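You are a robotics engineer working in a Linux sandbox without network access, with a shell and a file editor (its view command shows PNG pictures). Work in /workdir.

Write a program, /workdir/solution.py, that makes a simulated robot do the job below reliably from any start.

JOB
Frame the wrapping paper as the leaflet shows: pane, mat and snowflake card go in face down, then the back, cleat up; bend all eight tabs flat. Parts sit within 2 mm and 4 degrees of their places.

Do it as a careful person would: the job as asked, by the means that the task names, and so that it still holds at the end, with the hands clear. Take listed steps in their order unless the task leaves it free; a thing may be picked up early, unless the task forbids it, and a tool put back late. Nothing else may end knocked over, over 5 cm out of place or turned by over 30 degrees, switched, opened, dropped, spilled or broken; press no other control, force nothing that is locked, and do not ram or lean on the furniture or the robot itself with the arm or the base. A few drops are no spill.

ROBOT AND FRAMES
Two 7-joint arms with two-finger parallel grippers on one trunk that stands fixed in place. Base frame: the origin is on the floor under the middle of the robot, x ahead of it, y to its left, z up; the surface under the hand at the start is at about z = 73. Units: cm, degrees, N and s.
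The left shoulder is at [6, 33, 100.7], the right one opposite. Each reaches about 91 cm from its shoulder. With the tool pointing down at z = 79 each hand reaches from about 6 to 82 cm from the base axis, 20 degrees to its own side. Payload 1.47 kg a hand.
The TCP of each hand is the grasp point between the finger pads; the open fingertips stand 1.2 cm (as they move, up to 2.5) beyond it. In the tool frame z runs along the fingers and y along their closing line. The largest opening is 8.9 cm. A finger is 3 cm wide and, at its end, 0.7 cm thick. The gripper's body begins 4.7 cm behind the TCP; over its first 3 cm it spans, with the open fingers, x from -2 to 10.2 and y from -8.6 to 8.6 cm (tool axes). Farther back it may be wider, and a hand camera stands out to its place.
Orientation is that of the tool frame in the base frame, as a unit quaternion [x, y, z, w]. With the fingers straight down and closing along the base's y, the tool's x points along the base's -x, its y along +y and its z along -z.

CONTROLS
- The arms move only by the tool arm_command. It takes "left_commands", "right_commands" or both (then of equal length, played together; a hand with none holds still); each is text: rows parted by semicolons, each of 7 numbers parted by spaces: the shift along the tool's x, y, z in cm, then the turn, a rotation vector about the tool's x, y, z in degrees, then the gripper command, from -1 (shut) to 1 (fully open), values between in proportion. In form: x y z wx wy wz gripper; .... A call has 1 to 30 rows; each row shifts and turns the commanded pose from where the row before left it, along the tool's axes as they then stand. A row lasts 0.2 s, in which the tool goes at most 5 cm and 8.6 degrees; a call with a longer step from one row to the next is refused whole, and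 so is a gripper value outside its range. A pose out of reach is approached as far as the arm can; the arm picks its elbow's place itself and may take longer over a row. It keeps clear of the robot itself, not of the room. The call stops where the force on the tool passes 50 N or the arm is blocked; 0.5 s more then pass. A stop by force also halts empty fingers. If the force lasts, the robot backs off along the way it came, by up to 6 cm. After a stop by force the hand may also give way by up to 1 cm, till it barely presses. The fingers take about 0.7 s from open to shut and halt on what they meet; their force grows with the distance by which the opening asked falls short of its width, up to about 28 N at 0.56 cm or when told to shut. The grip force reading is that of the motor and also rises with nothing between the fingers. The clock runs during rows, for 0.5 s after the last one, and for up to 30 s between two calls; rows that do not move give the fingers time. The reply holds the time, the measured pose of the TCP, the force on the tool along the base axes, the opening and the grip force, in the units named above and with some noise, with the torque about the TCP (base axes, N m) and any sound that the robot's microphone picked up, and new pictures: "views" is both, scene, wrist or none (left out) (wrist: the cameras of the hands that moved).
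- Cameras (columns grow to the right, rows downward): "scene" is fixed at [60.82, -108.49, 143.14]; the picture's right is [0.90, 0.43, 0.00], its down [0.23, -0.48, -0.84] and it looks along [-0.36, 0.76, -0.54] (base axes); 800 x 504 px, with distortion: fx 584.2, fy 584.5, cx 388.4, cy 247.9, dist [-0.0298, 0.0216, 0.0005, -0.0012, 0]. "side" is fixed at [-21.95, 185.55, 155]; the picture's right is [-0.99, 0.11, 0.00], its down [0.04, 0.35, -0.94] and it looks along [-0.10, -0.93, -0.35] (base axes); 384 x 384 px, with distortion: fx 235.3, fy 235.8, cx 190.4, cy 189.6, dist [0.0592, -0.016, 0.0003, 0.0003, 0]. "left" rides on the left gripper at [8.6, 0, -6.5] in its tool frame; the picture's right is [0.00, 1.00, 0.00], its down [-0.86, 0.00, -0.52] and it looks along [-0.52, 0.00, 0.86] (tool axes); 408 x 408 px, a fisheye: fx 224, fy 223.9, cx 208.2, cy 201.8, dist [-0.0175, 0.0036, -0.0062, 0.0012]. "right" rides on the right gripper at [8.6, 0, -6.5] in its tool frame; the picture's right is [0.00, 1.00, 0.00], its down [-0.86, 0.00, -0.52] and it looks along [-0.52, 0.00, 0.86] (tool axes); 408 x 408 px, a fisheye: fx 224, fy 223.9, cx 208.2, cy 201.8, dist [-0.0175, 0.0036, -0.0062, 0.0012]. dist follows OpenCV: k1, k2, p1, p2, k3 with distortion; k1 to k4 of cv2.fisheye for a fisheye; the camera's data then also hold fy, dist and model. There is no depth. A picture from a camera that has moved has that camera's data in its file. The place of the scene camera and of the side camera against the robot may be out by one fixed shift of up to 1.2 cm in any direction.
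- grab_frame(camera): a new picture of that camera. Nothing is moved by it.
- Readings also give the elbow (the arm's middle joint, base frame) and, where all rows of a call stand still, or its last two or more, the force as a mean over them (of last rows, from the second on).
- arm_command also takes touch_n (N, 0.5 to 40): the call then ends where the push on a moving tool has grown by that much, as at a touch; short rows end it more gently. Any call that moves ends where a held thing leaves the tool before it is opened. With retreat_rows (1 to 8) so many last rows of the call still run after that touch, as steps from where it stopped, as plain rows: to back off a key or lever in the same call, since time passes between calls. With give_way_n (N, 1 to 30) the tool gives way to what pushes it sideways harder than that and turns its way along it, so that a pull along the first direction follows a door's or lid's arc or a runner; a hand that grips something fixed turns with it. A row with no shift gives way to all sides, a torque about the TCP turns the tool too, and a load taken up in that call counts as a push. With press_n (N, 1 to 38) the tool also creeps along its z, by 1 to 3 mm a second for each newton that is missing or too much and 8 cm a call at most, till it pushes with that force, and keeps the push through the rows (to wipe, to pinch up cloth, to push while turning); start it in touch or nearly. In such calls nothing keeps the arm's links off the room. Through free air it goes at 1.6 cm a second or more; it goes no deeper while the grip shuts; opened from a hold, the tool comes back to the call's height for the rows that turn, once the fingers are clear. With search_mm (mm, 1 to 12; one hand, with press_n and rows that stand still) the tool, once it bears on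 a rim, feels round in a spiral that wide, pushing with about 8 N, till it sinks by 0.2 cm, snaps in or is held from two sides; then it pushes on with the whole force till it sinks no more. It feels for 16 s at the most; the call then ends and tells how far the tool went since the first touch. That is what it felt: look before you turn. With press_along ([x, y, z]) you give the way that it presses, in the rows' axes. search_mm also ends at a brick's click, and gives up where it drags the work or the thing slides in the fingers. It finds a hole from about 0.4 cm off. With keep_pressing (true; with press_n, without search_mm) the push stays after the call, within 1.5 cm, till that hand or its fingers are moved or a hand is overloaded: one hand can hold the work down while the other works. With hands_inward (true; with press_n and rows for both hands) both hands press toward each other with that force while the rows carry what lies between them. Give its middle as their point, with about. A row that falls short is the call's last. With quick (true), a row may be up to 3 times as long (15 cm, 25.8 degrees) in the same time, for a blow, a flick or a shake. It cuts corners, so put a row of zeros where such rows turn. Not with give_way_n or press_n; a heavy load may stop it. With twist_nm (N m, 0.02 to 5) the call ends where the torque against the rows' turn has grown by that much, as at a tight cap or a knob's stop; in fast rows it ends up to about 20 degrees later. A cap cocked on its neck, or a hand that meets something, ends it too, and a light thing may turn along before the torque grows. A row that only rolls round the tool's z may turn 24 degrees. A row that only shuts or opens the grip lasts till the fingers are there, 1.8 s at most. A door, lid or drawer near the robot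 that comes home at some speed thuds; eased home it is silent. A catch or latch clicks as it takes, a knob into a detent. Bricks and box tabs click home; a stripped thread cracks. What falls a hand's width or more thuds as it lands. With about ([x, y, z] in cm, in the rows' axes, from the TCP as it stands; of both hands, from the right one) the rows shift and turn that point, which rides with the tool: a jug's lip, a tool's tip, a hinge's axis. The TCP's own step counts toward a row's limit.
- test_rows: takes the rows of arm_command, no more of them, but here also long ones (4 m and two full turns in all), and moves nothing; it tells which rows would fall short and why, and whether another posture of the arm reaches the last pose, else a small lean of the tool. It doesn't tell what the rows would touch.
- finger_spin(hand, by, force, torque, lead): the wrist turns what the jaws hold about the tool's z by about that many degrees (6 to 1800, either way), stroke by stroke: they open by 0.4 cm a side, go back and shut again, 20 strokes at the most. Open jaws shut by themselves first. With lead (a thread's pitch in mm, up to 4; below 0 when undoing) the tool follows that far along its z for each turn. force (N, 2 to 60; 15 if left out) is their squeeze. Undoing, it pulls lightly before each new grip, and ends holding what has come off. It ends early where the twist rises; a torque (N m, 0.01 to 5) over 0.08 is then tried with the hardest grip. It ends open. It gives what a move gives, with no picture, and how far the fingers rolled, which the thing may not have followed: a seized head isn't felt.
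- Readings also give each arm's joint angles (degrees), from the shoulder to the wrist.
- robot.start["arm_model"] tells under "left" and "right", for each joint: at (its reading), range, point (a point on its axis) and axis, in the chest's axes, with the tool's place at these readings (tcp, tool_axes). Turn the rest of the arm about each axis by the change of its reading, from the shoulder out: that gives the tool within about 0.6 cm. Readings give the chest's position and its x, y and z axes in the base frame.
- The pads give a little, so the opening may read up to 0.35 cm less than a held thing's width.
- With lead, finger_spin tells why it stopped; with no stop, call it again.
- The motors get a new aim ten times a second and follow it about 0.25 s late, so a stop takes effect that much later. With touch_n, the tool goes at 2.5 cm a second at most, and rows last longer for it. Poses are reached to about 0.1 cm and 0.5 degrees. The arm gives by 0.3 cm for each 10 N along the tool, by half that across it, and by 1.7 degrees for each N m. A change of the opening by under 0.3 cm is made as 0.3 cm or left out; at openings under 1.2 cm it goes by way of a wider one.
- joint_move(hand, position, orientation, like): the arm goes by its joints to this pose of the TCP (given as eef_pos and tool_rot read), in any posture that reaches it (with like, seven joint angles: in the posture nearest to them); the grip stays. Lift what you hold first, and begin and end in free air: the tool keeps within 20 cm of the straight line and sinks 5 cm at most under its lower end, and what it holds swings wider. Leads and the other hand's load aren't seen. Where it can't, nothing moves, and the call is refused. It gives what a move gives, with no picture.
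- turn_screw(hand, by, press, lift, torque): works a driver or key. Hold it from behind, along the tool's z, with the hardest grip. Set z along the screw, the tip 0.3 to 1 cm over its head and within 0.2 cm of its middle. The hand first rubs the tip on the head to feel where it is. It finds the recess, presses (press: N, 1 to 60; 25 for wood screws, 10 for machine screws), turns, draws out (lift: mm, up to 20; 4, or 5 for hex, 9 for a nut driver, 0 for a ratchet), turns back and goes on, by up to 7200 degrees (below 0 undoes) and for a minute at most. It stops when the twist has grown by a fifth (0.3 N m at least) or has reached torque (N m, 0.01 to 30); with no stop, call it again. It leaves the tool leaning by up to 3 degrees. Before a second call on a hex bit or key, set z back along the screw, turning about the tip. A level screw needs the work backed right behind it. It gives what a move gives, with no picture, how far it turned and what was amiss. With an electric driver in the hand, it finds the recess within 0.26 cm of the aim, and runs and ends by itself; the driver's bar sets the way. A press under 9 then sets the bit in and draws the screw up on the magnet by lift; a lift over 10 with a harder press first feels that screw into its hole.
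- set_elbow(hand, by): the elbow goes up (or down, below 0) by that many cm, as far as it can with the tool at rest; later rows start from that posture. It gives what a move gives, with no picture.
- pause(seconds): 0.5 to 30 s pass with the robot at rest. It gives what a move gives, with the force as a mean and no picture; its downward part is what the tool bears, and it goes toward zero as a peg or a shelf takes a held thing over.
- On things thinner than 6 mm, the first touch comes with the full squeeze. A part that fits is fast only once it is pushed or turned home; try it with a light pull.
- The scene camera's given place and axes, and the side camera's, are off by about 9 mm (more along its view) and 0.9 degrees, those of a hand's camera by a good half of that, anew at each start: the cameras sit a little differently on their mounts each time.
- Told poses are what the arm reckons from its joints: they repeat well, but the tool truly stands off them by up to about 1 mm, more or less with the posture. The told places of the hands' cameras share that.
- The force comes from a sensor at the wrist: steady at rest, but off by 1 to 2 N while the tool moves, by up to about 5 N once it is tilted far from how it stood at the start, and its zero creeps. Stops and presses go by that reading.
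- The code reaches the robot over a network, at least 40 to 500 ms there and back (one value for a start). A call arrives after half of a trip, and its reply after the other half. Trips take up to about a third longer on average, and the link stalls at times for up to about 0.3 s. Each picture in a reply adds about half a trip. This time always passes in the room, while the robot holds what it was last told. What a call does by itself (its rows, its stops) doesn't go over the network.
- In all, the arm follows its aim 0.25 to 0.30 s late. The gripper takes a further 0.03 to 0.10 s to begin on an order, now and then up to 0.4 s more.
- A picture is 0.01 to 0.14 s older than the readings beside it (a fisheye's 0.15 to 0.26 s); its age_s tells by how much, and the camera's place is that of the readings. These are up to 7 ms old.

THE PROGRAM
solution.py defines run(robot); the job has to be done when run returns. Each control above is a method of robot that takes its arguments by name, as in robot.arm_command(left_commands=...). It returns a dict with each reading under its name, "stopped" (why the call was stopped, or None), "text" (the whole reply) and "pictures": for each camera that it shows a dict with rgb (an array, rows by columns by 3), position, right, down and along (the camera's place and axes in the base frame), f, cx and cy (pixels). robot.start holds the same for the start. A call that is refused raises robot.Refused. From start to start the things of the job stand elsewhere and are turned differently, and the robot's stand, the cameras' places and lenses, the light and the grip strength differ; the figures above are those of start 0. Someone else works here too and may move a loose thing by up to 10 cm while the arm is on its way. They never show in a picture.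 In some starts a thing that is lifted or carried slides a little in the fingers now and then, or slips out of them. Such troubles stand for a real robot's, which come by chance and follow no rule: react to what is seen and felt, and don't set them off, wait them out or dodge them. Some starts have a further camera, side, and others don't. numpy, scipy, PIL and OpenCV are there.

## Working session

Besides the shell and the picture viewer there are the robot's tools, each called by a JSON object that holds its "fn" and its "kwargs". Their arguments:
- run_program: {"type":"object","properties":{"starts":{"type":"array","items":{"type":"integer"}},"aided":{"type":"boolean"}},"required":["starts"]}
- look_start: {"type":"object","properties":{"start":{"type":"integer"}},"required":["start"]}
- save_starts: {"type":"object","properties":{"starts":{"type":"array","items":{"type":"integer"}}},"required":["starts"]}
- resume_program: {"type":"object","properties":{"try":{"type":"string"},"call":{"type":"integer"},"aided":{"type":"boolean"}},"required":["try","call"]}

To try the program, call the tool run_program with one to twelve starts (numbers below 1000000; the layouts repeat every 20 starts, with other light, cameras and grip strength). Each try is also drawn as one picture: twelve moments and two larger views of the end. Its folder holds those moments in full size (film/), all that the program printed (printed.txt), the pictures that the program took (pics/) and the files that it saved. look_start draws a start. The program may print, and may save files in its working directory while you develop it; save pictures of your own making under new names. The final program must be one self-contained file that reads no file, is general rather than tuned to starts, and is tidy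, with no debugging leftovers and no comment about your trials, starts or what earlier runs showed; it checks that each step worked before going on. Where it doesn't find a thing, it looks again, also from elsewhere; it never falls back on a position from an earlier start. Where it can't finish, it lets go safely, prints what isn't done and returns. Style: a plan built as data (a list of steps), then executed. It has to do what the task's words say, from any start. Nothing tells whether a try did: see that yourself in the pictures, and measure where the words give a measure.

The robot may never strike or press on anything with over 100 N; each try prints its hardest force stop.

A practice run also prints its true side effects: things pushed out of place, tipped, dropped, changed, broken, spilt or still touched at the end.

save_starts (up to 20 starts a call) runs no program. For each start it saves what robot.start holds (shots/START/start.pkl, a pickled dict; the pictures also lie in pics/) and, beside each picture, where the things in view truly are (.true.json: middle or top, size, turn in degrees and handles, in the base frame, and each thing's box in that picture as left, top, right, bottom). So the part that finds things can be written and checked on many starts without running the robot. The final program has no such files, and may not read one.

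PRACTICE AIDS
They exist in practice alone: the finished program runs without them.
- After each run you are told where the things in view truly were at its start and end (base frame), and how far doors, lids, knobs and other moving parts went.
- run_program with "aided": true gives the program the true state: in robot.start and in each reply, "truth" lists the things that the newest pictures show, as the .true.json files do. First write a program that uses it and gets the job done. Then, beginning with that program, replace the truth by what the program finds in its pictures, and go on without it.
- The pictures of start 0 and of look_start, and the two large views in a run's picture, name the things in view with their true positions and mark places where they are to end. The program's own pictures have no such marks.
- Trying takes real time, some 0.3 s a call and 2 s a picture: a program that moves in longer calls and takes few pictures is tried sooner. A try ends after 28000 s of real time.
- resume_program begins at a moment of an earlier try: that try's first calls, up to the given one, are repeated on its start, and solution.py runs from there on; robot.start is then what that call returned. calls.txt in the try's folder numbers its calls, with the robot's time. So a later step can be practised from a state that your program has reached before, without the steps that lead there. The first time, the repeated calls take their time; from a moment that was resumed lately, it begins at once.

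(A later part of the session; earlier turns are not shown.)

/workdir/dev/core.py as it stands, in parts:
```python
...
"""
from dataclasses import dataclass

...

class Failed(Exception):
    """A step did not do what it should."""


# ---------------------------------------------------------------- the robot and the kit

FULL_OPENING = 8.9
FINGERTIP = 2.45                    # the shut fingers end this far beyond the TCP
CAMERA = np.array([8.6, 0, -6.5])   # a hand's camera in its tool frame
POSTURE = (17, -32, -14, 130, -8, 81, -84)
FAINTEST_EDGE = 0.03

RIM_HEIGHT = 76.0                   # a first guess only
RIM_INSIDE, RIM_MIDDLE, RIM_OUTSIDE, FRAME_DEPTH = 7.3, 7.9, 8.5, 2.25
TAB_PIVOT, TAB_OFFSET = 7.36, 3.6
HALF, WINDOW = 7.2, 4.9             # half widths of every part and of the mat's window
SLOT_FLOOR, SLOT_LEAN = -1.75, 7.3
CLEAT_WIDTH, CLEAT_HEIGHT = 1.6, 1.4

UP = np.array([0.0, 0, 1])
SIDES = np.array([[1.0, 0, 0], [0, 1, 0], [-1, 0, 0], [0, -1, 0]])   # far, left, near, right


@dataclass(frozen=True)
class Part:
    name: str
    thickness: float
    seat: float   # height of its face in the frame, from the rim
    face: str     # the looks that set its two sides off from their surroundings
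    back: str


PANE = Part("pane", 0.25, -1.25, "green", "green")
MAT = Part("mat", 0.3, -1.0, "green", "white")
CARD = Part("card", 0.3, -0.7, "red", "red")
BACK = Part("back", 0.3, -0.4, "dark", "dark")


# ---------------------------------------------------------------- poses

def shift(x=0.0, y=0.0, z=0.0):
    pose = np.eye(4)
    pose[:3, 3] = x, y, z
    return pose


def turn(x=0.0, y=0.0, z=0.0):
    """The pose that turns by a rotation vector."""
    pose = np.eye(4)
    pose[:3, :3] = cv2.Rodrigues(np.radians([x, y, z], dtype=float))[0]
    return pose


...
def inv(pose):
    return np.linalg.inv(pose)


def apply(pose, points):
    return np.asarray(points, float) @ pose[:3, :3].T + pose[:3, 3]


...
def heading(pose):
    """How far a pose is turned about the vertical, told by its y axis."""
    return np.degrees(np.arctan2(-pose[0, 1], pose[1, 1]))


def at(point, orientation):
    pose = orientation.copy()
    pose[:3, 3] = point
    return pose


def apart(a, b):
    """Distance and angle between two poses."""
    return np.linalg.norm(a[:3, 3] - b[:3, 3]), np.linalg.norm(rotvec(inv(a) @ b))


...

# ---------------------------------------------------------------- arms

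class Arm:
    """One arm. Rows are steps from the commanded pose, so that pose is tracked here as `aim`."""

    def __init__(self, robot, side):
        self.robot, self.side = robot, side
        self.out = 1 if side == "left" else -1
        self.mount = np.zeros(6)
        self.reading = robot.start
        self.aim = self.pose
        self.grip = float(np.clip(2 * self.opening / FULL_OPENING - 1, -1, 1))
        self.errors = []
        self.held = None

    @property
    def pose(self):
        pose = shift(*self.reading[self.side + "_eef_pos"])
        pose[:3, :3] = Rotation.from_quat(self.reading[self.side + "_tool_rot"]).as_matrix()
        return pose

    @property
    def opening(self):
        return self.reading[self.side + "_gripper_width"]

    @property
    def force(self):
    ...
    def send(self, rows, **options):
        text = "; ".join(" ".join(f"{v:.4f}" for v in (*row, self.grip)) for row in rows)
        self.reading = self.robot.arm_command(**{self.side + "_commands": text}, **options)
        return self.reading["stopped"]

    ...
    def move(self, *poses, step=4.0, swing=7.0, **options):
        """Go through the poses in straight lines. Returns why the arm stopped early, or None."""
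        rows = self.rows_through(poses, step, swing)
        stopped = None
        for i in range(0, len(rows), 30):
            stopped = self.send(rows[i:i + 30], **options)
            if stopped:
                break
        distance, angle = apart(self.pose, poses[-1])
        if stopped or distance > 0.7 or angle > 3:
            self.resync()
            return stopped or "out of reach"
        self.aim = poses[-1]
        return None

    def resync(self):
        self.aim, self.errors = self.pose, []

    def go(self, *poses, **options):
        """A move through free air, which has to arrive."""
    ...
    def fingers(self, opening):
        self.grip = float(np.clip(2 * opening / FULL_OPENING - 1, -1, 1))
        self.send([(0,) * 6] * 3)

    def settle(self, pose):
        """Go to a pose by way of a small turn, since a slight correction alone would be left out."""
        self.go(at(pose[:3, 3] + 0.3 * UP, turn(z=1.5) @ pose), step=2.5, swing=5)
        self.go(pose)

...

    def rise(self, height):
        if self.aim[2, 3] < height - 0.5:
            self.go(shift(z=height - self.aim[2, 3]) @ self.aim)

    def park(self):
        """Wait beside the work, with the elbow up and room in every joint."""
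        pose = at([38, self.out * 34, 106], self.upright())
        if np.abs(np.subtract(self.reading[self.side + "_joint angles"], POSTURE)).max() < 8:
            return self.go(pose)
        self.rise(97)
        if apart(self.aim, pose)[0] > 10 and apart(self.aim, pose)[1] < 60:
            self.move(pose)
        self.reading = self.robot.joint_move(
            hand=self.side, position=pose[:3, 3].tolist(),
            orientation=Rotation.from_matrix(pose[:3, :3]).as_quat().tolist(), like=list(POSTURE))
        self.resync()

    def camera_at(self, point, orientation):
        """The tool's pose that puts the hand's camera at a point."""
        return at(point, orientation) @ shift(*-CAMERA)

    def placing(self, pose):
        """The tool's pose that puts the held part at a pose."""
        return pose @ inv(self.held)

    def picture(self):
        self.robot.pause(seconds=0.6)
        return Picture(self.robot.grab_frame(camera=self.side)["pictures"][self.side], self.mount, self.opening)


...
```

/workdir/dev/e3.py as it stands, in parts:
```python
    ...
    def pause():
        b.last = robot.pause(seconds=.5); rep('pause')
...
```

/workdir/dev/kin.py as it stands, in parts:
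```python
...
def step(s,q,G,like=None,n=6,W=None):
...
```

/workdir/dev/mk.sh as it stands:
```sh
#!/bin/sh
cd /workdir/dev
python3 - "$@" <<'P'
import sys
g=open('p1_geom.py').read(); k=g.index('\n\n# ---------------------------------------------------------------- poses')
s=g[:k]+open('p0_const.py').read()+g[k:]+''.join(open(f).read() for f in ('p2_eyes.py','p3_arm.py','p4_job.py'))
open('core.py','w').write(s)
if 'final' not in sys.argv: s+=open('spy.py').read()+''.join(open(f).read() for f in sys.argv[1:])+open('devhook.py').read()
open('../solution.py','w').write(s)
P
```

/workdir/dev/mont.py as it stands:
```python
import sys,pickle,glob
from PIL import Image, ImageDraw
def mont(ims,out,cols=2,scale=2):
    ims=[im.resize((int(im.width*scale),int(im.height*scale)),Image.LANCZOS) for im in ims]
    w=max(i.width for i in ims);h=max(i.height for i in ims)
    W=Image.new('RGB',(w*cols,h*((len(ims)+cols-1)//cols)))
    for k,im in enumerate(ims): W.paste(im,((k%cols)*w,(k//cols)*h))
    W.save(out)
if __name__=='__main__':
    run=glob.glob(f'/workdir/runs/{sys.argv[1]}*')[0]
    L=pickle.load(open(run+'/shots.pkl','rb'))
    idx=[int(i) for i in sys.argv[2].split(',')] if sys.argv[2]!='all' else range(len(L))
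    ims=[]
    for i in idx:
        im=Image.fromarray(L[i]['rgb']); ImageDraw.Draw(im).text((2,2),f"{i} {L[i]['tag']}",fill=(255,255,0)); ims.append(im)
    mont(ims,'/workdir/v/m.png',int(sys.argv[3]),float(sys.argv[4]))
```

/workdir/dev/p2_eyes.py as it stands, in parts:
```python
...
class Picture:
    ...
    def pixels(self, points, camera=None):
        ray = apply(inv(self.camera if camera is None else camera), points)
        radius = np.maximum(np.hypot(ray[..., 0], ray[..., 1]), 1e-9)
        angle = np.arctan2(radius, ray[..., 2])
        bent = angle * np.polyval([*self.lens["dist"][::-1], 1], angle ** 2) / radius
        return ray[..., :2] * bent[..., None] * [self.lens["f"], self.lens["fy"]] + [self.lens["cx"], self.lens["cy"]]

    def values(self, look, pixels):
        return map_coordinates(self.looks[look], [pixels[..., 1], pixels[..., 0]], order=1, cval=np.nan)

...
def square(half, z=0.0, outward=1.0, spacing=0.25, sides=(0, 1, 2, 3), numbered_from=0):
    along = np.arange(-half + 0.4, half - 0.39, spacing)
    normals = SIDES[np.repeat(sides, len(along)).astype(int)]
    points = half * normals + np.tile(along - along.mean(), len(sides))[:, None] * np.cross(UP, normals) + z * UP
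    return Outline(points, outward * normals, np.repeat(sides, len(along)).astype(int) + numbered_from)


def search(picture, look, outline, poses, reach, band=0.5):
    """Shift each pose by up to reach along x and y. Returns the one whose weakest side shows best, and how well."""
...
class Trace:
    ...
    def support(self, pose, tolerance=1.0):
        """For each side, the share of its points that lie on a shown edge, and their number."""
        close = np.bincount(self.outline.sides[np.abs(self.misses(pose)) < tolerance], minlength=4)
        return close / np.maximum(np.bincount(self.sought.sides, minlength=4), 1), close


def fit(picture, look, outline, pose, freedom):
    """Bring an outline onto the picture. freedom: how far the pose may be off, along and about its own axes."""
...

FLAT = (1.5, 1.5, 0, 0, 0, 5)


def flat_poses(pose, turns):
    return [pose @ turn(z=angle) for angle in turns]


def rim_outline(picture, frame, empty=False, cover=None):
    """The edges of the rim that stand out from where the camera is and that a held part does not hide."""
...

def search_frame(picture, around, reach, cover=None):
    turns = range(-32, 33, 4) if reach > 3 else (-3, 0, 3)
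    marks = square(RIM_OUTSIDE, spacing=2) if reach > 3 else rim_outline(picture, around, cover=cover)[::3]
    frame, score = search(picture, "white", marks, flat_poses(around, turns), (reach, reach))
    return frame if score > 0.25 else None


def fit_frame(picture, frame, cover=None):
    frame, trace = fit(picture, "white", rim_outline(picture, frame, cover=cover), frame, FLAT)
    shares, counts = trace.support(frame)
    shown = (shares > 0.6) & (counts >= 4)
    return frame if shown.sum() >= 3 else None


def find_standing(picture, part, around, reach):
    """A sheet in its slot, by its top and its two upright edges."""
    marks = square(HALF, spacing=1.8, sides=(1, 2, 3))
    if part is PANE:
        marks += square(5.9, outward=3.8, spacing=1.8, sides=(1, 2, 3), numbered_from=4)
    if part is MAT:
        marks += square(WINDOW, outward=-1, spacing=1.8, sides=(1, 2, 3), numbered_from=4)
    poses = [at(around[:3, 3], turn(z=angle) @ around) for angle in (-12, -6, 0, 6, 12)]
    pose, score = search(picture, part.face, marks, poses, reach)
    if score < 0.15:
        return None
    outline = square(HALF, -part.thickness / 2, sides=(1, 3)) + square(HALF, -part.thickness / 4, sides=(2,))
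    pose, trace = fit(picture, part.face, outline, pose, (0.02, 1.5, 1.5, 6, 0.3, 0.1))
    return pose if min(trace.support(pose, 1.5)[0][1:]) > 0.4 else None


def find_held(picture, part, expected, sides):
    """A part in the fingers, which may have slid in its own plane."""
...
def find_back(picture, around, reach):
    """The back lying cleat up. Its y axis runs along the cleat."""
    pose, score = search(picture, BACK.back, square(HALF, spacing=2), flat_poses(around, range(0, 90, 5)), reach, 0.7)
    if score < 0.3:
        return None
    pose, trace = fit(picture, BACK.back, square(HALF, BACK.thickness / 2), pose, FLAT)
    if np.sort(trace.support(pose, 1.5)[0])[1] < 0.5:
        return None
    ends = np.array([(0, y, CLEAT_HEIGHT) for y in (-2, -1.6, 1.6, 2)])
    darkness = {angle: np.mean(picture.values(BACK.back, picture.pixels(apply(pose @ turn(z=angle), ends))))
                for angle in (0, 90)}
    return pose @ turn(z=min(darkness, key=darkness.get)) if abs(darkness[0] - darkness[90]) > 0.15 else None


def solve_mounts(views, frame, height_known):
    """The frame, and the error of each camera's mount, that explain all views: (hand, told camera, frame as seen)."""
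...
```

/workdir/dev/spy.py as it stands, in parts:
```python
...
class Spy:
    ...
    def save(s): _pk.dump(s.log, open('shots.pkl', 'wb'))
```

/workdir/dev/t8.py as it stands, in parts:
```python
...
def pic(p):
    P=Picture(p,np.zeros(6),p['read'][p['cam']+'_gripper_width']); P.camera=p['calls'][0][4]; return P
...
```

View /workdir/v/m.png

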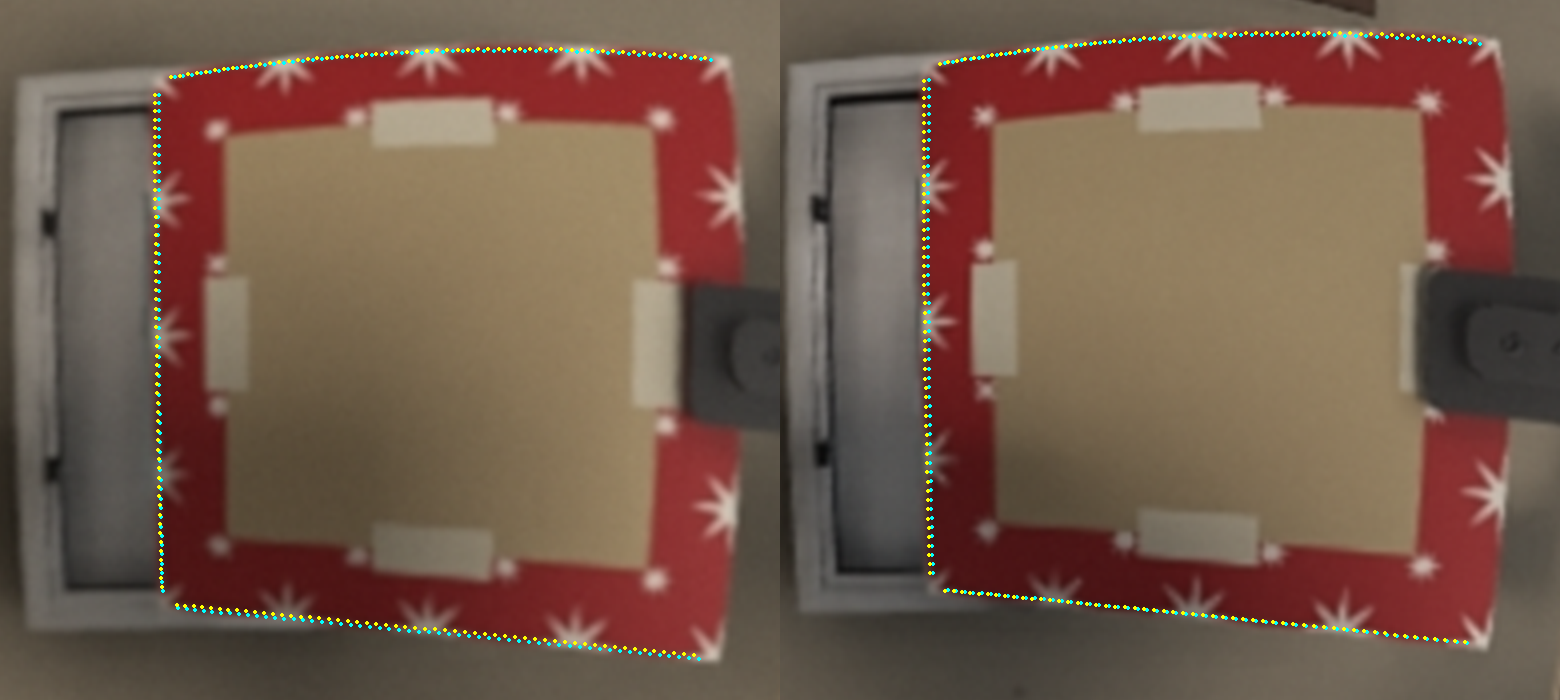

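```bash
cd /workdir/runs; ls 018_start26/film; python3 -c "
from PIL import Image
im=Image.open('018_start26/film.png'); print(im.size); w,h=im.size; im.crop((0,int(h*.55),w,h)).save('../v/m.png')"; for r in 018*; do echo $r $(grep -E "arm_c" $r/moves.txt | grep -oE " w0\.[0-9]+" | sort | uniq -c | sort -rn | head -5 | awk '{print $2}') $(grep PRINT $r/moves.txt | awk '{print $NF}'); done
```

```text
00_0s.png
01_26s.png
02_50s.png
03_73s.png
04_96s.png
05_125s.png
06_172s.png
07_216s.png
08_269s.png
09_336s.png
10_417s.png
11_516s.png
(1280, 1000)
018_start23 w0.0 w0.29 w0.23 w0.32 0.05 -0.16 -0.07 0.09 0.04 0.06 0.07 -0.09 -0.12 0.10 0.08 0.06 0.09
018_start26 w0.0 w0.28 w0.24 w0.32 -0.01 -0.08 -0.10 0.08 0.09 0.07 0.08 -0.11 -0.03 0.06 0.04 0.04 0.04
018_start29 w0.29 w0.24 w0.0 w0.32
018_start35 w0.28 w0.25 w0.0
018_start42 w0.0 w0.28 w0.24 w0.32 -0.01 -0.07 -0.09 0.11 0.07 0.10 0.07 -0.12 -0.09 0.11 0.10 0.10 0.13
018_start48 w0.27 w0.24 w0.0 w0.32
018_start51 w0.28 w0.24 w0.0 w0.32
018_start57 w0.0 w0.29 w0.24 w0.32 0.01 -0.24 -0.07 0.06 0.05 0.05 0.03 -0.13 -0.21 0.07 0.06 0.06 0.07
```

View /workdir/v/m.png

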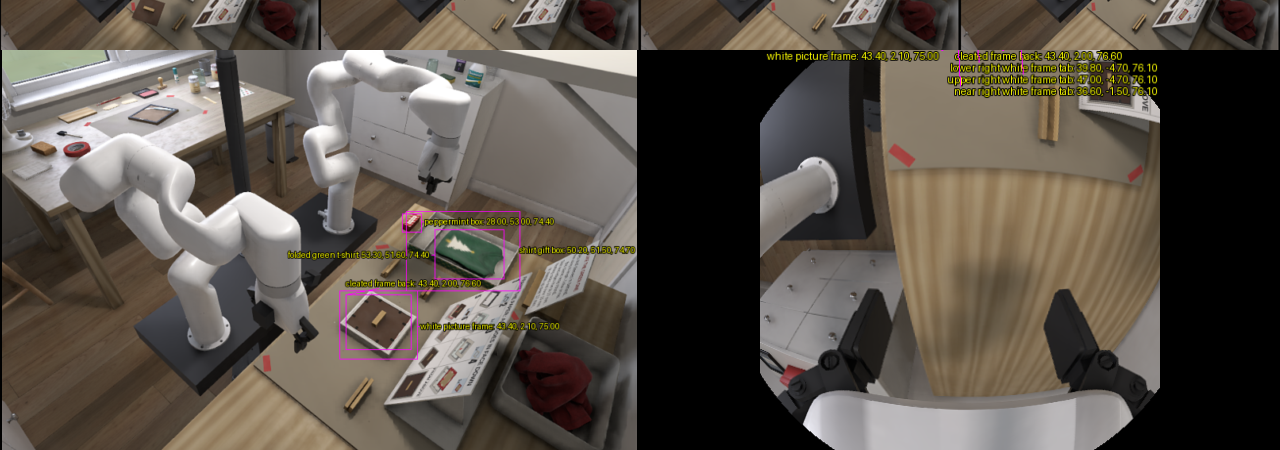

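```bash
cd /workdir/dev; cat > t13.py <<'P'
from t8 import *
ims=[]
def rect(P,frame,z,n=360,R=9.5):
    g=np.linspace(-R,R,n); pts=np.stack([*np.meshgrid(-g,-g,indexing='ij'),np.full((n,n),z)],-1)
    u=P.pixels(apply(frame,pts)).astype(np.float32); return Image.fromarray(cv2.remap(P.lens['rgb'],u[...,0],u[...,1],cv2.INTER_CUBIC))
for run in ('018_start23','018_start57'):
    L=pickle.load(open(f'../runs/{run}/shots.pkl','rb'))
    S=[p for p in L[-9:] if any(c[0]=='search_frame' for c in p.get('calls',[]))]
    for p in S[-4:]:
        r=[c for c in p['calls'] if c[0]=='fit_frame'][-1][3]; ims.append(rect(pic(p),r,0))
mont(ims,'../v/m.png',4,1)
P
python3 t13.py
```

```text
(no output)
```

View /workdir/v/m.png

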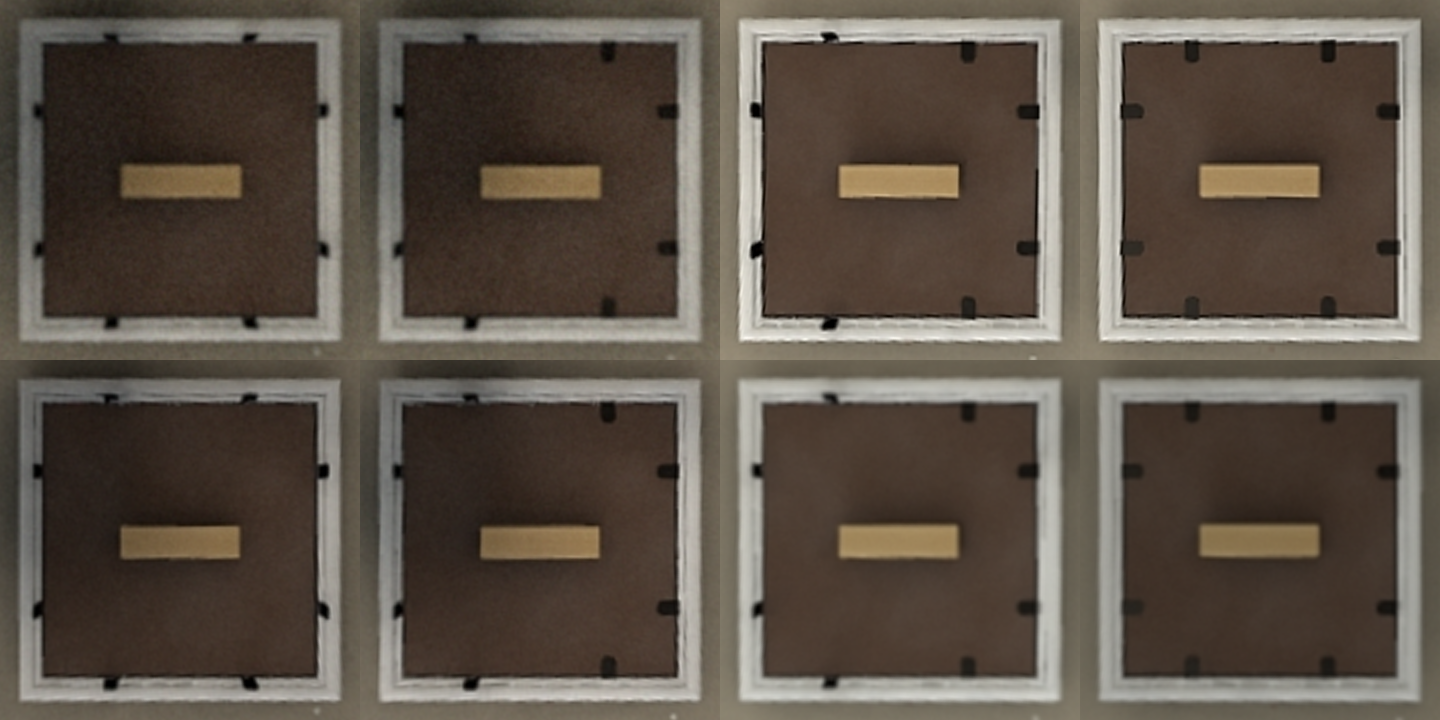

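```bash
cd /workdir/dev; python3 - <<'P'
s=open('p2_eyes.py').read()
a=s.index('def search_frame'); b=s.index('def find_standing')
s=s[:a]+'''def fit_frame(picture, frame, freedom=FLAT, empty=False, cover=None):
    """The frame close to a pose, or None unless three sides of its rim show there."""
    for _ in range(2):
        frame, trace = fit(picture, "white", rim_outline(picture, frame, empty, cover), frame, freedom)
    shares, counts = trace.support(frame)
    shown = np.flatnonzero((shares > 0.6) & (counts >= 4))
    if len(shown) < 3:
        return None
    contrast = search(picture, "white", trace.sought[np.isin(trace.sought.sides, shown)], [frame], (0, 0))[1]
    return frame if contrast > 0.2 else None


def find_frame(picture, around, reach, **options):
    turns = range(-32, 33, 4) if reach > 3 else (-3, 0, 3)
    frame, _ = search(picture, "white", square(RIM_OUTSIDE, spacing=2), flat_poses(around, turns), (reach, reach))
    return fit_frame(picture, frame, **options)


def tab_shade(picture, frame, tab):
    pivot, outward = tab
    points = pivot - np.linspace(0.6, 0.9, 4)[:, None, None] * outward + np.array([-0.8, -0.1, 0, 0.1, 0.8])[:, None] * np.cross(UP, outward)
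    dark = picture.values("dark", picture.pixels(apply(frame, points))).mean(axis=0)
    return dark[1:4].mean() / dark[::4].mean()


'''+s[b:]
open('p2_eyes.py','w').write(s)
P
./mk.sh; cat > t14.py <<'P'
from t8 import *
import core
sc=[]; real=core.search
def spy(*a,**k):
    r=real(*a,**k); sc.append(r[1]); return r
core.search=spy
TABS=[(TAB_PIVOT*o+w*TAB_OFFSET*np.cross(UP,o),o) for o in SIDES for w in (1,-1)]
C={'survey':[],'calib':[],'over':[],'cover':[]}; sh=[]
for run in sorted(glob.glob('../runs/01[578]*')):
    L=pickle.load(open(run+'/shots.pkl','rb')); F=None; back=False
    for i,p in enumerate(L):
        calls=p.get('calls',[]); 
        if not calls: continue
        P=pic(p); names=[c[0] for c in calls]
        if 'find_back' in names: back=True
        if names[0]=='search_frame':
            a=calls[0][1]; kind='survey' if a[1]>20 else 'calib' if a[1]==3 else 'over'
            opt={'survey':dict(freedom=(1,1,1,1,1,3),empty=True),'calib':dict(freedom=(1,1,1,1,1,3),empty=True),'over':{}}[kind]
            r=find_frame(P,a[0],a[1],**opt); C[kind].append((round(sc[-1],2),r is not None,run[-7:],i))
            if kind=='over': F=r
            if kind=='over' and back: sh.append([tab_shade(P,r,t) for t in TABS])
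        if names[0]=='find_held' and calls[0][3] is not None:
            r=fit_frame(P,calls[1][1][0],cover=calls[0][3]); C['cover'].append((round(sc[-1],2),r is not None,run[-7:],i))
            if r is not None and calls[-1][3] is not None and apart(r,calls[-1][3])[0]>.05: print('diff',run,i,apart(r,calls[-1][3]))
for k,v in C.items(): print(k,len(v),sorted((float(a),b,c,d) for a,b,c,d in v)[:3],[x[2:] for x in v if not x[1]])
sh=np.sort(np.ravel(sh)); print(np.histogram(sh,np.arange(.3,1.25,.05)))
P
python3 t14.py
```

```text
survey 16 [(0.6700000166893005, False, 'start35', 0), (0.6899999976158142, False, 'start57', 0), (0.7400000095367432, True, 'start22', 0)] [('start35', 0), ('start57', 0)]
calib 160 [(0.7099999785423279, True, 'start51', 4), (0.7200000286102295, True, 'start42', 9), (0.7200000286102295, True, 'start48', 4)] []
over 75 [(0.7400000095367432, True, 'start21', 20), (0.7400000095367432, True, 'start31', 20), (0.75, True, 'start20', 22)] []
cover 127 [(0.3799999952316284, True, 'start25', 26), (0.38999998569488525, True, 'start21', 25), (0.4300000071525574, True, 'start20', 27)] []
(array([ 24,  27,  11,  10,   9,   2,   5,   6,   0,   0,   0,   2,  46,
       106,  21,   1,   0,   0]), array([0.3 , 0.35, 0.4 , 0.45, 0.5 , 0.55, 0.6 , 0.65, 0.7 , 0.75, 0.8 ,
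       0.85, 0.9 , 0.95, 1.  , 1.05, 1.1 , 1.15, 1.2 ]))
```

```bash
cd /workdir/dev; mkdir -p old; cp p*.py old/; python3 - <<'P'
s=open('p2_eyes.py').read()
a=s.index('def find_frame'); b=s.index('def find_standing')
s=s[:a]+'''def search_frame(picture, around, reach):
    turns = range(-32, 33, 4) if reach > 3 else (-3, 0, 3)
    frame, score = search(picture, "white", square(RIM_OUTSIDE, spacing=2), flat_poses(around, turns), (reach, reach))
    return frame if score > 0.25 else None


def find_frame(picture, around, reach, **options):
    frame = search_frame(picture, around, reach)
    return None if frame is None else fit_frame(picture, frame, **options)


def tab_is_down(picture, frame, tab):
    """A tab that is bent over shows as a dark patch on the back."""
    along = np.array([-0.8, -0.1, 0, 0.1, 0.8])[:, None] * np.cross(UP, tab.outward)
    points = tab.pivot - np.linspace(0.6, 0.9, 4)[:, None, None] * tab.outward + along
    light = -picture.values("dark", picture.pixels(apply(frame, points))).mean(axis=0)
    return light[1:4].mean() < 0.8 * light[::4].mean()


'''+s[b:]
s=s.replace('''FLAT = (1.5, 1.5, 0, 0, 0, 5)

''','')
s=s.replace('''    pose, score = search(picture, BACK.back, square(HALF, spacing=2), flat_poses(around, range(0, 90, 5)), reach, 0.7)
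    if score < 0.3:
        return None
    pose, trace = fit(picture, BACK.back, square(HALF, BACK.thickness / 2), pose, FLAT)
''','''    poses = flat_poses(around, range(0, 90, 5)) + flat_poses(shift(z=2) @ around, range(0, 90, 5))
    pose, score = search(picture, BACK.back, square(HALF, spacing=2), poses, reach, 0.7)
    if score < 0.3:
        return None
    pose, trace = fit(picture, BACK.back, square(HALF, BACK.thickness / 2), pose, FREE)
    if abs(pose[2, 3] - around[2, 3]) < 0.6 and pose[2, 2] > np.cos(np.radians(3)):
        level = shift(*pose[:2, 3], around[2, 3]) @ turn(z=heading(pose))
        pose, trace = fit(picture, BACK.back, square(HALF, BACK.thickness / 2), level, FLAT)
''')
open('p2_eyes.py','w').write(s)

open('p0_const.py','w').write('''

# ---------------------------------------------------------------- the robot and the kit

FULL_OPENING = 8.9
FINGERTIP = 2.45                    # the shut fingers end this far beyond the TCP,
TIP_WIDE, TIP_THICK = 1.1, 0.7      # and their end reaches this far to each side
CAMERA = np.array([8.6, 0, -6.5])   # a hand's camera in its tool frame
SHOULDER = np.array([6.0, 33.0])
UPRIGHT_REACH = 66                  # farther from the shoulder, the hand has to lean
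POSTURE = (17, -32, -14, 130, -8, 81, -84)

TABLE_HEIGHT = 73.0
RIM_INSIDE, RIM_MIDDLE, RIM_OUTSIDE, FRAME_DEPTH = 7.3, 7.9, 8.5, 2.25
HALF, WINDOW = 7.2, 4.9             # half widths of every part and of the mat's window
SLOT_FLOOR, SLOT_LEAN = -1.75, 7.3
CLEAT_WIDTH, CLEAT_HEIGHT = 1.6, 1.4
TAB_PIVOT, TAB_OFFSET = 7.36, 3.6

UP = np.array([0.0, 0, 1])
SIDES = FAR, LEFT, NEAR, RIGHT = np.array([[1.0, 0, 0], [0, 1, 0], [-1, 0, 0], [0, -1, 0]])

FAINTEST_EDGE = 0.03
FLAT, FREE = (1.5, 1.5, 0, 0, 0, 5), (1.5, 1.5, 1.5, 3, 3, 5)   # how far a fit may shift and turn a thing

# A view is a camera's place in the frame's axes, with y toward its arm's side, and the hand's swing and lean.
OVERHEAD = (2, 1, 26), 90, 15
CALIBRATION_VIEWS = ((-5, 2, 25), 25, 0), ((0, 14, 28), 90, 35), ((-2, 0, 24), 180, 28), ((-8, -2, 26), 150, 10), OVERHEAD
SLOT_VIEWS = ((-8, 22, 31), 90, 15), ((-17, 22, 31), 90, 15), ((0, 26, 31), 90, 15)
BACK_VIEWS = ((-6, 22, 32), 90, 15), ((-10, 32, 32), 90, 15), ((2, 28, 32), 90, 15), ((-6, 6, 32), 90, 15)
SURVEY_POINTS = (50, 6), (60, -2), (42, 22), (42, -8)   # in the base frame
SURVEY_HEIGHT = 114


@dataclass(frozen=True)
class Part:
    name: str
    thickness: float
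    seat: float   # height of its face in the frame, from the rim
    face: str     # the looks that set its two sides off from their surroundings
    back: str


PANE = Part("pane", 0.25, -1.25, "green", "green")
MAT = Part("mat", 0.3, -1.0, "green", "white")
CARD = Part("card", 0.3, -0.7, "red", "red")
BACK = Part("back", 0.3, -0.4, "dark", "dark")


@dataclass(frozen=True, eq=False)
class Tab:
    outward: np.ndarray
    aside: np.ndarray

    @property
    def pivot(self):
        return TAB_PIVOT * self.outward + TAB_OFFSET * self.aside


TABS = {"left": (Tab(FAR, LEFT), Tab(LEFT, FAR), Tab(LEFT, NEAR), Tab(NEAR, LEFT)),
        "right": (Tab(FAR, RIGHT), Tab(RIGHT, FAR), Tab(RIGHT, NEAR), Tab(NEAR, RIGHT))}
''')

g=open('p1_geom.py').read()
g=g.replace('''class Failed(Exception):
    """A step did not do what it should."""
''','''class Failed(Exception):
    """A step did not do what it should. The plan goes on from so many steps back."""

    def __init__(self, reason, steps_back=0):
        super().__init__(reason)
        self.steps_back = steps_back
''')
open('p1_geom.py','w').write(g)

s=open('p3_arm.py').read()
s=s.replace('''        self.held = None

''','''        self.held = None    # the held part's pose in the tool frame
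        self.source = []    # the tool's way from where it gripped that part to clear above it
        self.trail = []     # and its way from there on

''',1)
s=s.replace('''    @property
    def force(self):
        return np.array(self.reading[self.side + "_force"])
''','''    @property
    def part_pose(self):
        return self.pose @ self.held
''')
a=s.index('    def settle'); b=s.index('    def rise')
s=s[:a]+'''    def carry(self, *poses):
        """Take the held part through the poses, and remember the way back."""
        for pose in poses:
            self.trail.append(self.aim)
            self.go(self.placing(pose), step=2.5, swing=5)

    def settle(self, pose):
        """Bring the held part to a pose by way of a small turn, since a slight correction alone would be left out."""
        pose = self.placing(pose)
        self.go(at(pose[:3, 3] + 0.3 * UP, turn(z=1.5) @ pose), step=2.5, swing=5)
        self.go(pose)

    def feel(self, pose, above=2.5, below=1.3):
        """Come down onto something that is expected at a pose, and go up again. Returns how much higher it was met."""
        self.go(shift(z=above) @ pose)
        if self.move(shift(z=-below) @ pose, step=0.22, touch_n=3) == OUT_OF_REACH:
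            raise Failed(f"the {self.side} arm does not reach the work")
        height = self.pose[2, 3] - pose[2, 3]
        self.go(shift(z=above) @ pose)
        return height

'''+s[b:]
s=s.replace('return stopped or "out of reach"','return stopped or OUT_OF_REACH')
s=s.replace('''# ---------------------------------------------------------------- arms

''','''# ---------------------------------------------------------------- arms

OUT_OF_REACH = "out of reach"


''')
s=s.replace('''    def camera_at(self, point, orientation):
        """The tool's pose that puts the hand's camera at a point."""
        return at(point, orientation) @ shift(*-CAMERA)

''','')
s+='''
    def look_from(self, point, swing=90, lean=15):
        self.go(at(point, self.upright(swing, lean)) @ shift(*-CAMERA))
        return self.picture()
'''
open('p3_arm.py','w').write(s)
P
cat > p4_job.py <<'P'


# ---------------------------------------------------------------- the job

class Job:
    def __init__(self, robot):
        self.robot = robot
        self.left, self.right = self.arms = Arm(robot, "left"), Arm(robot, "right")
        self.frame = shift(z=TABLE_HEIGHT + 3)

    def other(self, arm):
        return self.right if arm is self.left else self.left

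    def in_frame(self, pose):
        return inv(self.frame) @ pose

    def view(self, arm, view):
        point, swing, lean = view
        return arm.look_from(apply(self.frame, np.multiply(point, [1, arm.out, 1])), swing, lean)

    # -------- the frame

    def survey(self, arm):
        """Find the frame from well above everything, and make sure of it from straight over it."""
        arm.rise(97)
        for x, y in SURVEY_POINTS:
            guess = shift(x, arm.out * y, self.frame[2, 3])
            guess = search_frame(arm.look_from([*guess[:2, 3], SURVEY_HEIGHT]), guess, 24)
            if guess is None:
                continue
            found = find_frame(arm.look_from([guess[0, 3] - 3, guess[1, 3] + 3 * arm.out, SURVEY_HEIGHT]), guess, 3, freedom=FREE)
            if found is not None:
                self.frame = shift(*found[:2, 3], self.frame[2, 3]) @ turn(z=heading(found))
                return
        raise Failed("the frame is nowhere in sight")

    def locate_frame(self, arm):
        """Look down on the frame, following it if it has been moved. Returns the picture."""
        for _ in range(3):
            picture = self.view(arm, OVERHEAD)
            found = find_frame(picture, self.frame, 2)
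            if found is not None:
                self.frame = found
                return picture
            self.survey(arm)
        raise Failed("the frame could not be made out")

    def calibrate(self):
        """Find the frame, and from several views of it and a touch how each hand's camera truly sits."""
        for arm in self.arms:
            arm.rise(103)
        for arm in self.arms:
            arm.park()
        self.survey(self.left)
        views = []
        for hand, arm in enumerate(self.arms):
            for view in CALIBRATION_VIEWS:
                picture = self.view(arm, view)
                seen = find_frame(picture, self.frame, 3, freedom=FREE, empty=True)
                if seen is None:
                    raise Failed("the frame is not where it was seen")
                views.append((hand, picture.camera, seen))
            arm.park()
        self.frame, _, miss = solve_mounts(views, self.frame, height_known=False)
        if miss > 0.6:
            raise Failed("the views of the frame disagree")
        arm = self.nearer_arm()
        arm.fingers(0)
        arm.go(self.fingertips(arm, 12 * UP, swing=90, lean=0))
        height = arm.feel(self.fingertips(arm, RIM_MIDDLE * NEAR, swing=90, lean=0))
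        if abs(height) > 0.9:
            raise Failed("the rim is not where it was seen")
        arm.rise(90)
        arm.park()
        self.frame, (self.left.mount, self.right.mount), _ = solve_mounts(views, shift(z=height) @ self.frame, height_known=True)

    def nearer_arm(self):
        return self.left if self.frame[1, 3] > 0 else self.right

    def lean_for(self, arm, point):
        distance = np.linalg.norm(apply(self.frame, point)[:2] - SHOULDER * [1, arm.out])
        return np.clip(2.5 * (distance - UPRIGHT_REACH), 0, 25)

    def fingertips(self, arm, point, swing=180, lean=None):
        """The tool's pose that puts the middle of the shut fingers' end over a point in the frame's axes,
        and their lowest edge at its height."""
        lean = self.lean_for(arm, point) if lean is None else lean
        return self.frame @ shift(*point) @ shift(z=TIP_WIDE * np.sin(np.radians(lean))) @ arm.upright(swing, lean) @ shift(z=-FINGERTIP)

    def reach_in(self, arm):
        """From its own side, bring a shut hand over the frame with the camera ahead."""
        arm.fingers(0)
        arm.go(self.fingertips(arm, (-5, arm.out * 14, 22), lean=15), self.fingertips(arm, (-5, arm.out * 2, 12), lean=15))

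    def reach_out(self, arm):
        arm.rise(self.frame[2, 3] + 8)
        arm.go(self.fingertips(arm, (-5, arm.out * 2, 12), lean=15), self.fingertips(arm, (-5, arm.out * 14, 22), lean=15))
        arm.park()

    # -------- carrying

    def carrier(self):
        return next((arm for arm in self.arms if arm.held is not None), None)

    def grip(self, arm, part, way, width):
        """Go down the way with open fingers, shut them on a part and come up again."""
        arm.go(way[-1])
        if arm.move(*way[-2::-1], step=0.5, touch_n=4):
            raise Failed(f"the fingers met something above the {part.name}")
        arm.fingers(0)
        if abs(arm.opening - width) > 0.15 + 0.15 * width:
            raise Failed(f"the fingers did not get the {part.name}")
        arm.go(*way[1:], step=0.7)
        arm.source, arm.trail = way, []

    def align(self, arm, eye, part, hover, sides):
        """Hold a part over the frame until it lies parallel to it, taking both from the same pictures."""
        for count in range(5):
            picture = eye.picture()
            pose = find_held(picture, part, arm.aim @ arm.held, sides)
            if pose is None:
                raise Failed(f"the {part.name} is not seen in the fingers")
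            arm.held = inv(arm.aim) @ pose
            frame = fit_frame(picture, self.frame, cover=pose)
            if frame is None:
                raise Failed("the frame is not where it was")
            self.frame = frame
            askew = abs(heading(self.in_frame(pose)))
            if count and askew < 0.2 + 0.05 * count and apart(pose, self.frame @ hover)[0] < 0.5:
                return
            arm.settle(self.frame @ hover)
        raise Failed(f"the {part.name} does not keep still in the fingers")

    # -------- pane, mat and card

    def locate_standing(self, part):
        upright = shift(z=SLOT_FLOOR + HALF) @ turn(y=90 + SLOT_LEAN)
        for arm in self.arms[::-1] if part is CARD else self.arms:
            for view in SLOT_VIEWS:
                picture = self.view(arm, view)
                ahead = shift(picture.camera[0, 3] + 8, picture.camera[1, 3], self.frame[2, 3])
                pose = find_standing(picture, part, ahead @ upright, (13, 11))
                if pose is not None:
                    pose = find_standing(arm.look_from(pose[:3, 3] + [-11, -arm.out, 24]), part, pose, (2, 2))
                if pose is not None:
                    return arm, pose
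            arm.park()
        raise Failed(f"the {part.name} is not in a slot")

    def take_sheet(self, part):
        """Take a sheet by its top edge and draw it out along its slot."""
        arm, pose = self.locate_standing(part)
        pivot = shift(*apply(pose, [HALF - 1, 0, 0])[:2], self.frame[2, 3] + SLOT_FLOOR + 1) @ turn(z=heading(pose))
        tool = shift(-HALF - 0.5) @ turn(y=-90) @ arm.upright()
        way = [pivot @ turn(y=pitch) @ shift(1 - HALF - height) @ tool
               for height, pitch in ((0, 94), (1.2, 92.5), (2.5, 90), (4, 87))]
        arm.fingers(7)
        self.grip(arm, part, way, part.thickness)
        arm.held = inv(tool)

    def lay_sheet(self, part):
        """Set a sheet's far edge into the frame, then let its near edge down off the lower finger."""
        arm = self.carrier()
        if arm is None:
            return
        watcher = self.other(arm)

        def sloping(x, z, pitch=22):
            return shift(x, 0, z) @ turn(y=pitch) @ shift(-HALF, 0, part.thickness / 2)

        arm.carry(self.frame @ sloping(min(5, 56 - self.frame[0, 3]), 4, pitch=85), self.frame @ sloping(4, 3.5))
        watcher.go(watcher.camera_at(apply(self.frame, np.multiply(OVERHEAD[0], [1, watcher.out, 1]))))
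        self.align(arm, watcher, part, sloping(4, 2.2), (0, 1, 3))
        arm.trail.append(arm.aim)
        arm.go(*(arm.placing(self.frame @ sloping(x, z)) for x, z in ((6.6, 1.8), (6.8, 0.3))), step=1)
        goal = self.frame @ sloping(7, part.seat + 0.15)
        arm.move(arm.placing(goal), step=0.3, touch_n=4)
        print("edge above", arm.part_pose[2, 3] - goal[2, 3])
        if arm.part_pose[2, 3] > goal[2, 3] + 0.45:
            raise Failed(f"the {part.name} did not go into the frame")
        hinge = at(apply(arm.aim @ arm.held, [-HALF, 0, -1.5]), self.frame)
        arm.fingers(3)
        arm.held = None
        watcher.park()
        arm.move(*(hinge @ shift(-0.01 * angle, 0, -0.015 * angle) @ turn(y=angle) @ inv(hinge) @ arm.aim
                   for angle in (7, 14, 21, 28)))
        arm.move(shift(*-2.2 * self.frame[:3, 0] + 0.25 * UP) @ arm.aim, step=0.2)
        arm.rise(92)
        arm.park()

    # -------- the back

    def locate_back(self):
        height = self.frame[2, 3] - FRAME_DEPTH + BACK.thickness / 2
        for arm in self.arms[::-1]:
            for view in BACK_VIEWS:
                picture = self.view(arm, view)
                pose = find_back(picture, shift(*picture.camera[:2, 3], height), (18, 18))
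                if pose is not None:
                    return arm, pose, height
            arm.park()
        raise Failed("the back is nowhere in sight")

    def take_back(self):
        """Take the back by its cleat."""
        arm, pose, height = self.locate_back()
        tool = shift(z=BACK.thickness / 2 + 0.3 + FINGERTIP) @ arm.upright()
        arm.fingers(6)
        for _ in range(4):
            if not 20 <= (90 + arm.out * heading(pose)) % 360 < 200:
                pose = pose @ turn(z=180)
            arm.go(pose @ shift(0, arm.out * 2, 14) @ tool)
            seen = find_back(arm.picture(), shift(*pose[:2, 3], height), (12, 12))
            if seen is None:
                break
            seen = min(seen, seen @ turn(z=180), key=lambda candidate: apart(candidate, pose)[1])
            (distance, angle), pose = apart(seen, pose), seen
            if distance < 1.5 and angle < 10:
                self.grip(arm, BACK, [shift(z=up) @ pose @ tool for up in (0, 3)], CLEAT_WIDTH)
                arm.held = inv(tool)
                arm.rise(self.frame[2, 3] + 9)
                return
        raise Failed("the back is no longer where it was")

    def lay_back(self):
        arm = self.carrier()
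        if arm is None:
            return
        hover = shift(0, arm.out * 2.5, 3.5)
        arm.carry(self.frame @ shift(z=2) @ hover, self.frame @ hover)
        self.align(arm, arm, BACK, hover, (0, 2, 1 if arm is self.right else 3))
        seat = self.frame @ shift(z=BACK.seat + BACK.thickness / 2)
        arm.carry(seat @ shift(z=2.2))
        arm.trail.append(arm.aim)
        arm.move(arm.placing(seat @ shift(z=-0.5)), step=0.2, touch_n=4)
        print("back height", arm.part_pose[2, 3] - seat[2, 3])
        if arm.part_pose[2, 3] > seat[2, 3] + 0.8:
            raise Failed("the back did not go into the frame")
        arm.fingers(5)
        arm.held = None
        arm.rise(90)
        arm.park()

    # -------- seating

    def seat(self, part):
        """Feel whether a part lies in its seat, and push it in from all sides if it does not."""
        arm = self.nearer_arm()
        for _ in range(3):
            self.locate_frame(arm)
            arm.fingers(0)
            lean = self.lean_for(arm, (1, -arm.out * 6, 0))
            arm.go(self.fingertips(arm, (0, arm.out * 4, 12), lean=lean))
            top = part.seat + part.thickness
            rim, *heights = (arm.feel(self.fingertips(arm, (0, arm.out * y, z), lean=lean), above=4 - z)
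                             for y, z in ((RIM_MIDDLE + 0.2, 0), (5.8, top), (-5.8, top)))
            error = np.mean(heights) - np.clip(rim, -0.3, 0.3)
            print("seat", part.name, rim, *heights, error)
            if error > 0.15 or rim > 0.3:
                self.push_in(arm, np.clip(rim, -0.3, 0.1))
            self.reach_out(arm)
            if error < -0.18 and rim <= 0.3:
                raise Failed(f"the {part.name} is not in the frame", steps_back=2)
            if error <= 0.15 and rim <= 0.3:
                return
        raise Failed(f"the {part.name} does not go into its seat")

    def push_in(self, arm, level):
        """Sweep the fingertips over the middle of each side of the rim, up to its inner edge."""
        for outward, start, tip in ((NEAR, 6, TIP_WIDE), (LEFT, 4, TIP_THICK), (RIGHT, 4, TIP_THICK), (FAR, 2, TIP_WIDE)):
            outside, inside = ((HALF + tip + way) * outward + (level + 0.15) * UP for way in (start, -0.1))
            arm.go(self.fingertips(arm, outside + 4 * UP))
            if not arm.move(self.fingertips(arm, outside), step=0.4, touch_n=3):
                arm.move(self.fingertips(arm, inside), step=0.3, touch_n=5)
                arm.move(self.fingertips(arm, inside + 0.5 * outward))
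            arm.go(shift(z=4) @ arm.aim)

    # -------- the tabs

    def hold_frame(self, arm):
        """Press on the middle of the rim on the arm's own side, and keep pressing."""
        arm.fingers(0)
        leaning = turn(x=-arm.out * 25) @ arm.upright(180)
        spot = self.frame @ shift(0, arm.out * RIM_MIDDLE) @ leaning @ shift(0, TIP_THICK * arm.out, -FINGERTIP)
        arm.go(shift(z=12) @ spot, shift(z=2.5) @ spot)
        arm.move(shift(z=-1) @ spot, step=0.2, touch_n=3)
        if abs(arm.pose[2, 3] - spot[2, 3]) > 0.6:
            raise Failed("the rim is not where it was seen")
        arm.send([(0,) * 6] * 10, press_n=28, press_along=(leaning[:3, :3].T @ -UP).tolist(), keep_pressing=True)

    def bend(self, arm, tab, level):
        """Sweep a tab over from outside and press it onto the back. Returns whether the fingers came down flat."""
        if tab.outward[0]:
            tip, pivot = TIP_WIDE, tab.pivot
            end = pivot - tab.outward * (0.85 - tip if tab.outward[0] > 0 else 0.6 + tip)
        else:
            tip, pivot = TIP_THICK, tab.pivot + 0.6 * FAR
            end = pivot - 0.85 * tab.outward
        start = pivot + (tip + 1) * tab.outward
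        arm.go(self.fingertips(arm, start + (level + 2.5) * UP))
        arm.go(self.fingertips(arm, start + (level + 0.7) * UP), step=0.6)
        arm.move(self.fingertips(arm, end + (level + 0.4) * UP), step=0.2)
        flat = self.fingertips(arm, end + level * UP)
        arm.move(shift(z=-1.2) @ flat, step=0.15, touch_n=12)
        height = arm.pose[2, 3] - flat[2, 3]
        print("tab height", height)
        arm.go(shift(z=2.5) @ flat, step=1)
        return height < 0.22

    def bend_tabs(self, side):
        """One hand holds the frame down while the other bends the four tabs on its side."""
        arm = self.left if side == "left" else self.right
        holder = self.other(arm)
        self.locate_frame(holder)
        self.hold_frame(holder)
        self.reach_in(arm)
        frame = fit_frame(arm.picture(), self.frame)
        print("held frame", frame is not None)
        self.frame = self.frame if frame is None else frame
        level = arm.feel(self.fingertips(arm, (-2.5, arm.out * 5, BACK.seat + BACK.thickness)))
        print("level", level)
        if abs(level) > 0.45:
            raise Failed("the back is not where it should be")
        pressed = [self.bend(arm, tab, level) for tab in TABS[side]]
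        self.reach_out(arm)
        holder.release()
        picture = self.locate_frame(holder)
        holder.park()
        flat = sum(low and tab_is_down(picture, self.frame, tab) for low, tab in zip(pressed, TABS[side]))
        if flat < 4:
            raise Failed(f"only {flat} of the 4 {side} tabs lie flat")

    # -------- after a failure

    def recover(self):
        """Take empty hands away from the work and a held part back the way it came, then look for the frame."""
        for arm in self.arms:
            arm.refresh()
        for arm in self.arms:
            if arm.held is None:
                arm.release()
                arm.park()
        arm = self.carrier()
        if arm is not None:
            while arm.trail:
                arm.go(arm.trail.pop(), step=2, swing=5)
            self.locate_frame(self.other(arm))
            self.other(arm).park()

    def let_go(self):
        """Put a held part back where it came from, and leave both hands clear."""
        for arm in sorted(self.arms, key=lambda arm: arm.held is not None):
            with suppress(Failed, self.robot.Refused):
                arm.refresh()
                if arm.held is not None:
                    arm.move(*arm.trail[::-1], arm.source[-1], step=2, swing=5)
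                    arm.move(*arm.source[::-1], step=0.5, touch_n=4)
                arm.release()
                arm.park()


PLAN = [
    ("find the frame", Job.calibrate),
    ("take the pane", Job.take_sheet, PANE),
    ("lay the pane in, face down", Job.lay_sheet, PANE),
    ("seat the pane", Job.seat, PANE),
    ("take the mat", Job.take_sheet, MAT),
    ("lay the mat in, face down", Job.lay_sheet, MAT),
    ("seat the mat", Job.seat, MAT),
    ("take the card", Job.take_sheet, CARD),
    ("lay the card in, face down", Job.lay_sheet, CARD),
    ("seat the card", Job.seat, CARD),
    ("take the back", Job.take_back),
    ("lay the back in, cleat up", Job.lay_back),
    ("seat the back", Job.seat, BACK),
    ("bend the right tabs flat", Job.bend_tabs, "right"),
    ("bend the left tabs flat", Job.bend_tabs, "left"),
]
ATTEMPTS = 4


def run(robot):
    job = Job(robot)
    failures = [0] * len(PLAN)
    index = 0
    while index < len(PLAN) and failures[index] < ATTEMPTS:
        name, action, *arguments = PLAN[index]
        try:
            action(job, *arguments)
            index += 1
        except (Failed, robot.Refused) as failure:
            print(f"Could not {name}: {failure}")
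            failures[index] += 1
            index -= getattr(failure, "steps_back", 0)
            with suppress(Failed, robot.Refused):
                job.recover()
    if index < len(PLAN):
        job.let_go()
        print("Not done: " + "; ".join(step[0] for step in PLAN[index:]))
    else:
        print("Done: all four parts lie in the frame and the eight tabs are flat.")
P
python3 - <<'P'
s=open('/workdir/dev/p3_arm.py').read()
s=s.replace('''    def look_from(self, point, swing=90, lean=15):
        self.go(at(point, self.upright(swing, lean)) @ shift(*-CAMERA))
        return self.picture()
''','''    def camera_at(self, point, swing=90, lean=15):
        """The tool's pose that puts the hand's camera at a point."""
        return at(point, self.upright(swing, lean)) @ shift(*-CAMERA)

    def look_from(self, point, swing=90, lean=15):
        self.go(self.camera_at(point, swing, lean))
        return self.picture()
''')
s=s.replace('''    def park(self):
        """Wait beside the work, with the elbow up and room in every joint."""
''','''    def refresh(self):
        """Read where the arm is, and whether the fingers still hold something."""
        self.reading = self.robot.pause(seconds=0.5)
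        self.resync()
        if self.opening < 0.1:
            self.held = None

    def release(self):
        """Let go of whatever is gripped or pressed on, and draw the hand up."""
        self.resync()
        if self.opening > 0.1:
            self.fingers(max(self.opening, 4))
        self.held = None
        if self.aim[2, 3] < 97:
            self.move(shift(z=6) @ self.aim, step=1.5)
        self.resync()
        self.fingers(FULL_OPENING)

    def park(self):
        """Wait beside the work with open fingers, the elbow up and room in every joint."""
        self.grip = 1.0
''')
open('/workdir/dev/p3_arm.py','w').write(s)
g=open('/workdir/dev/p1_geom.py').read()
g=g.replace("from dataclasses import dataclass","from contextlib import suppress\nfrom dataclasses import dataclass")
open('/workdir/dev/p1_geom.py','w').write(g)
P
./mk.sh; python3 -c "import core"; python3 -m pyflakes core.py 2>&1 | head
```

```text
python3.13: No module named pyflakes
```

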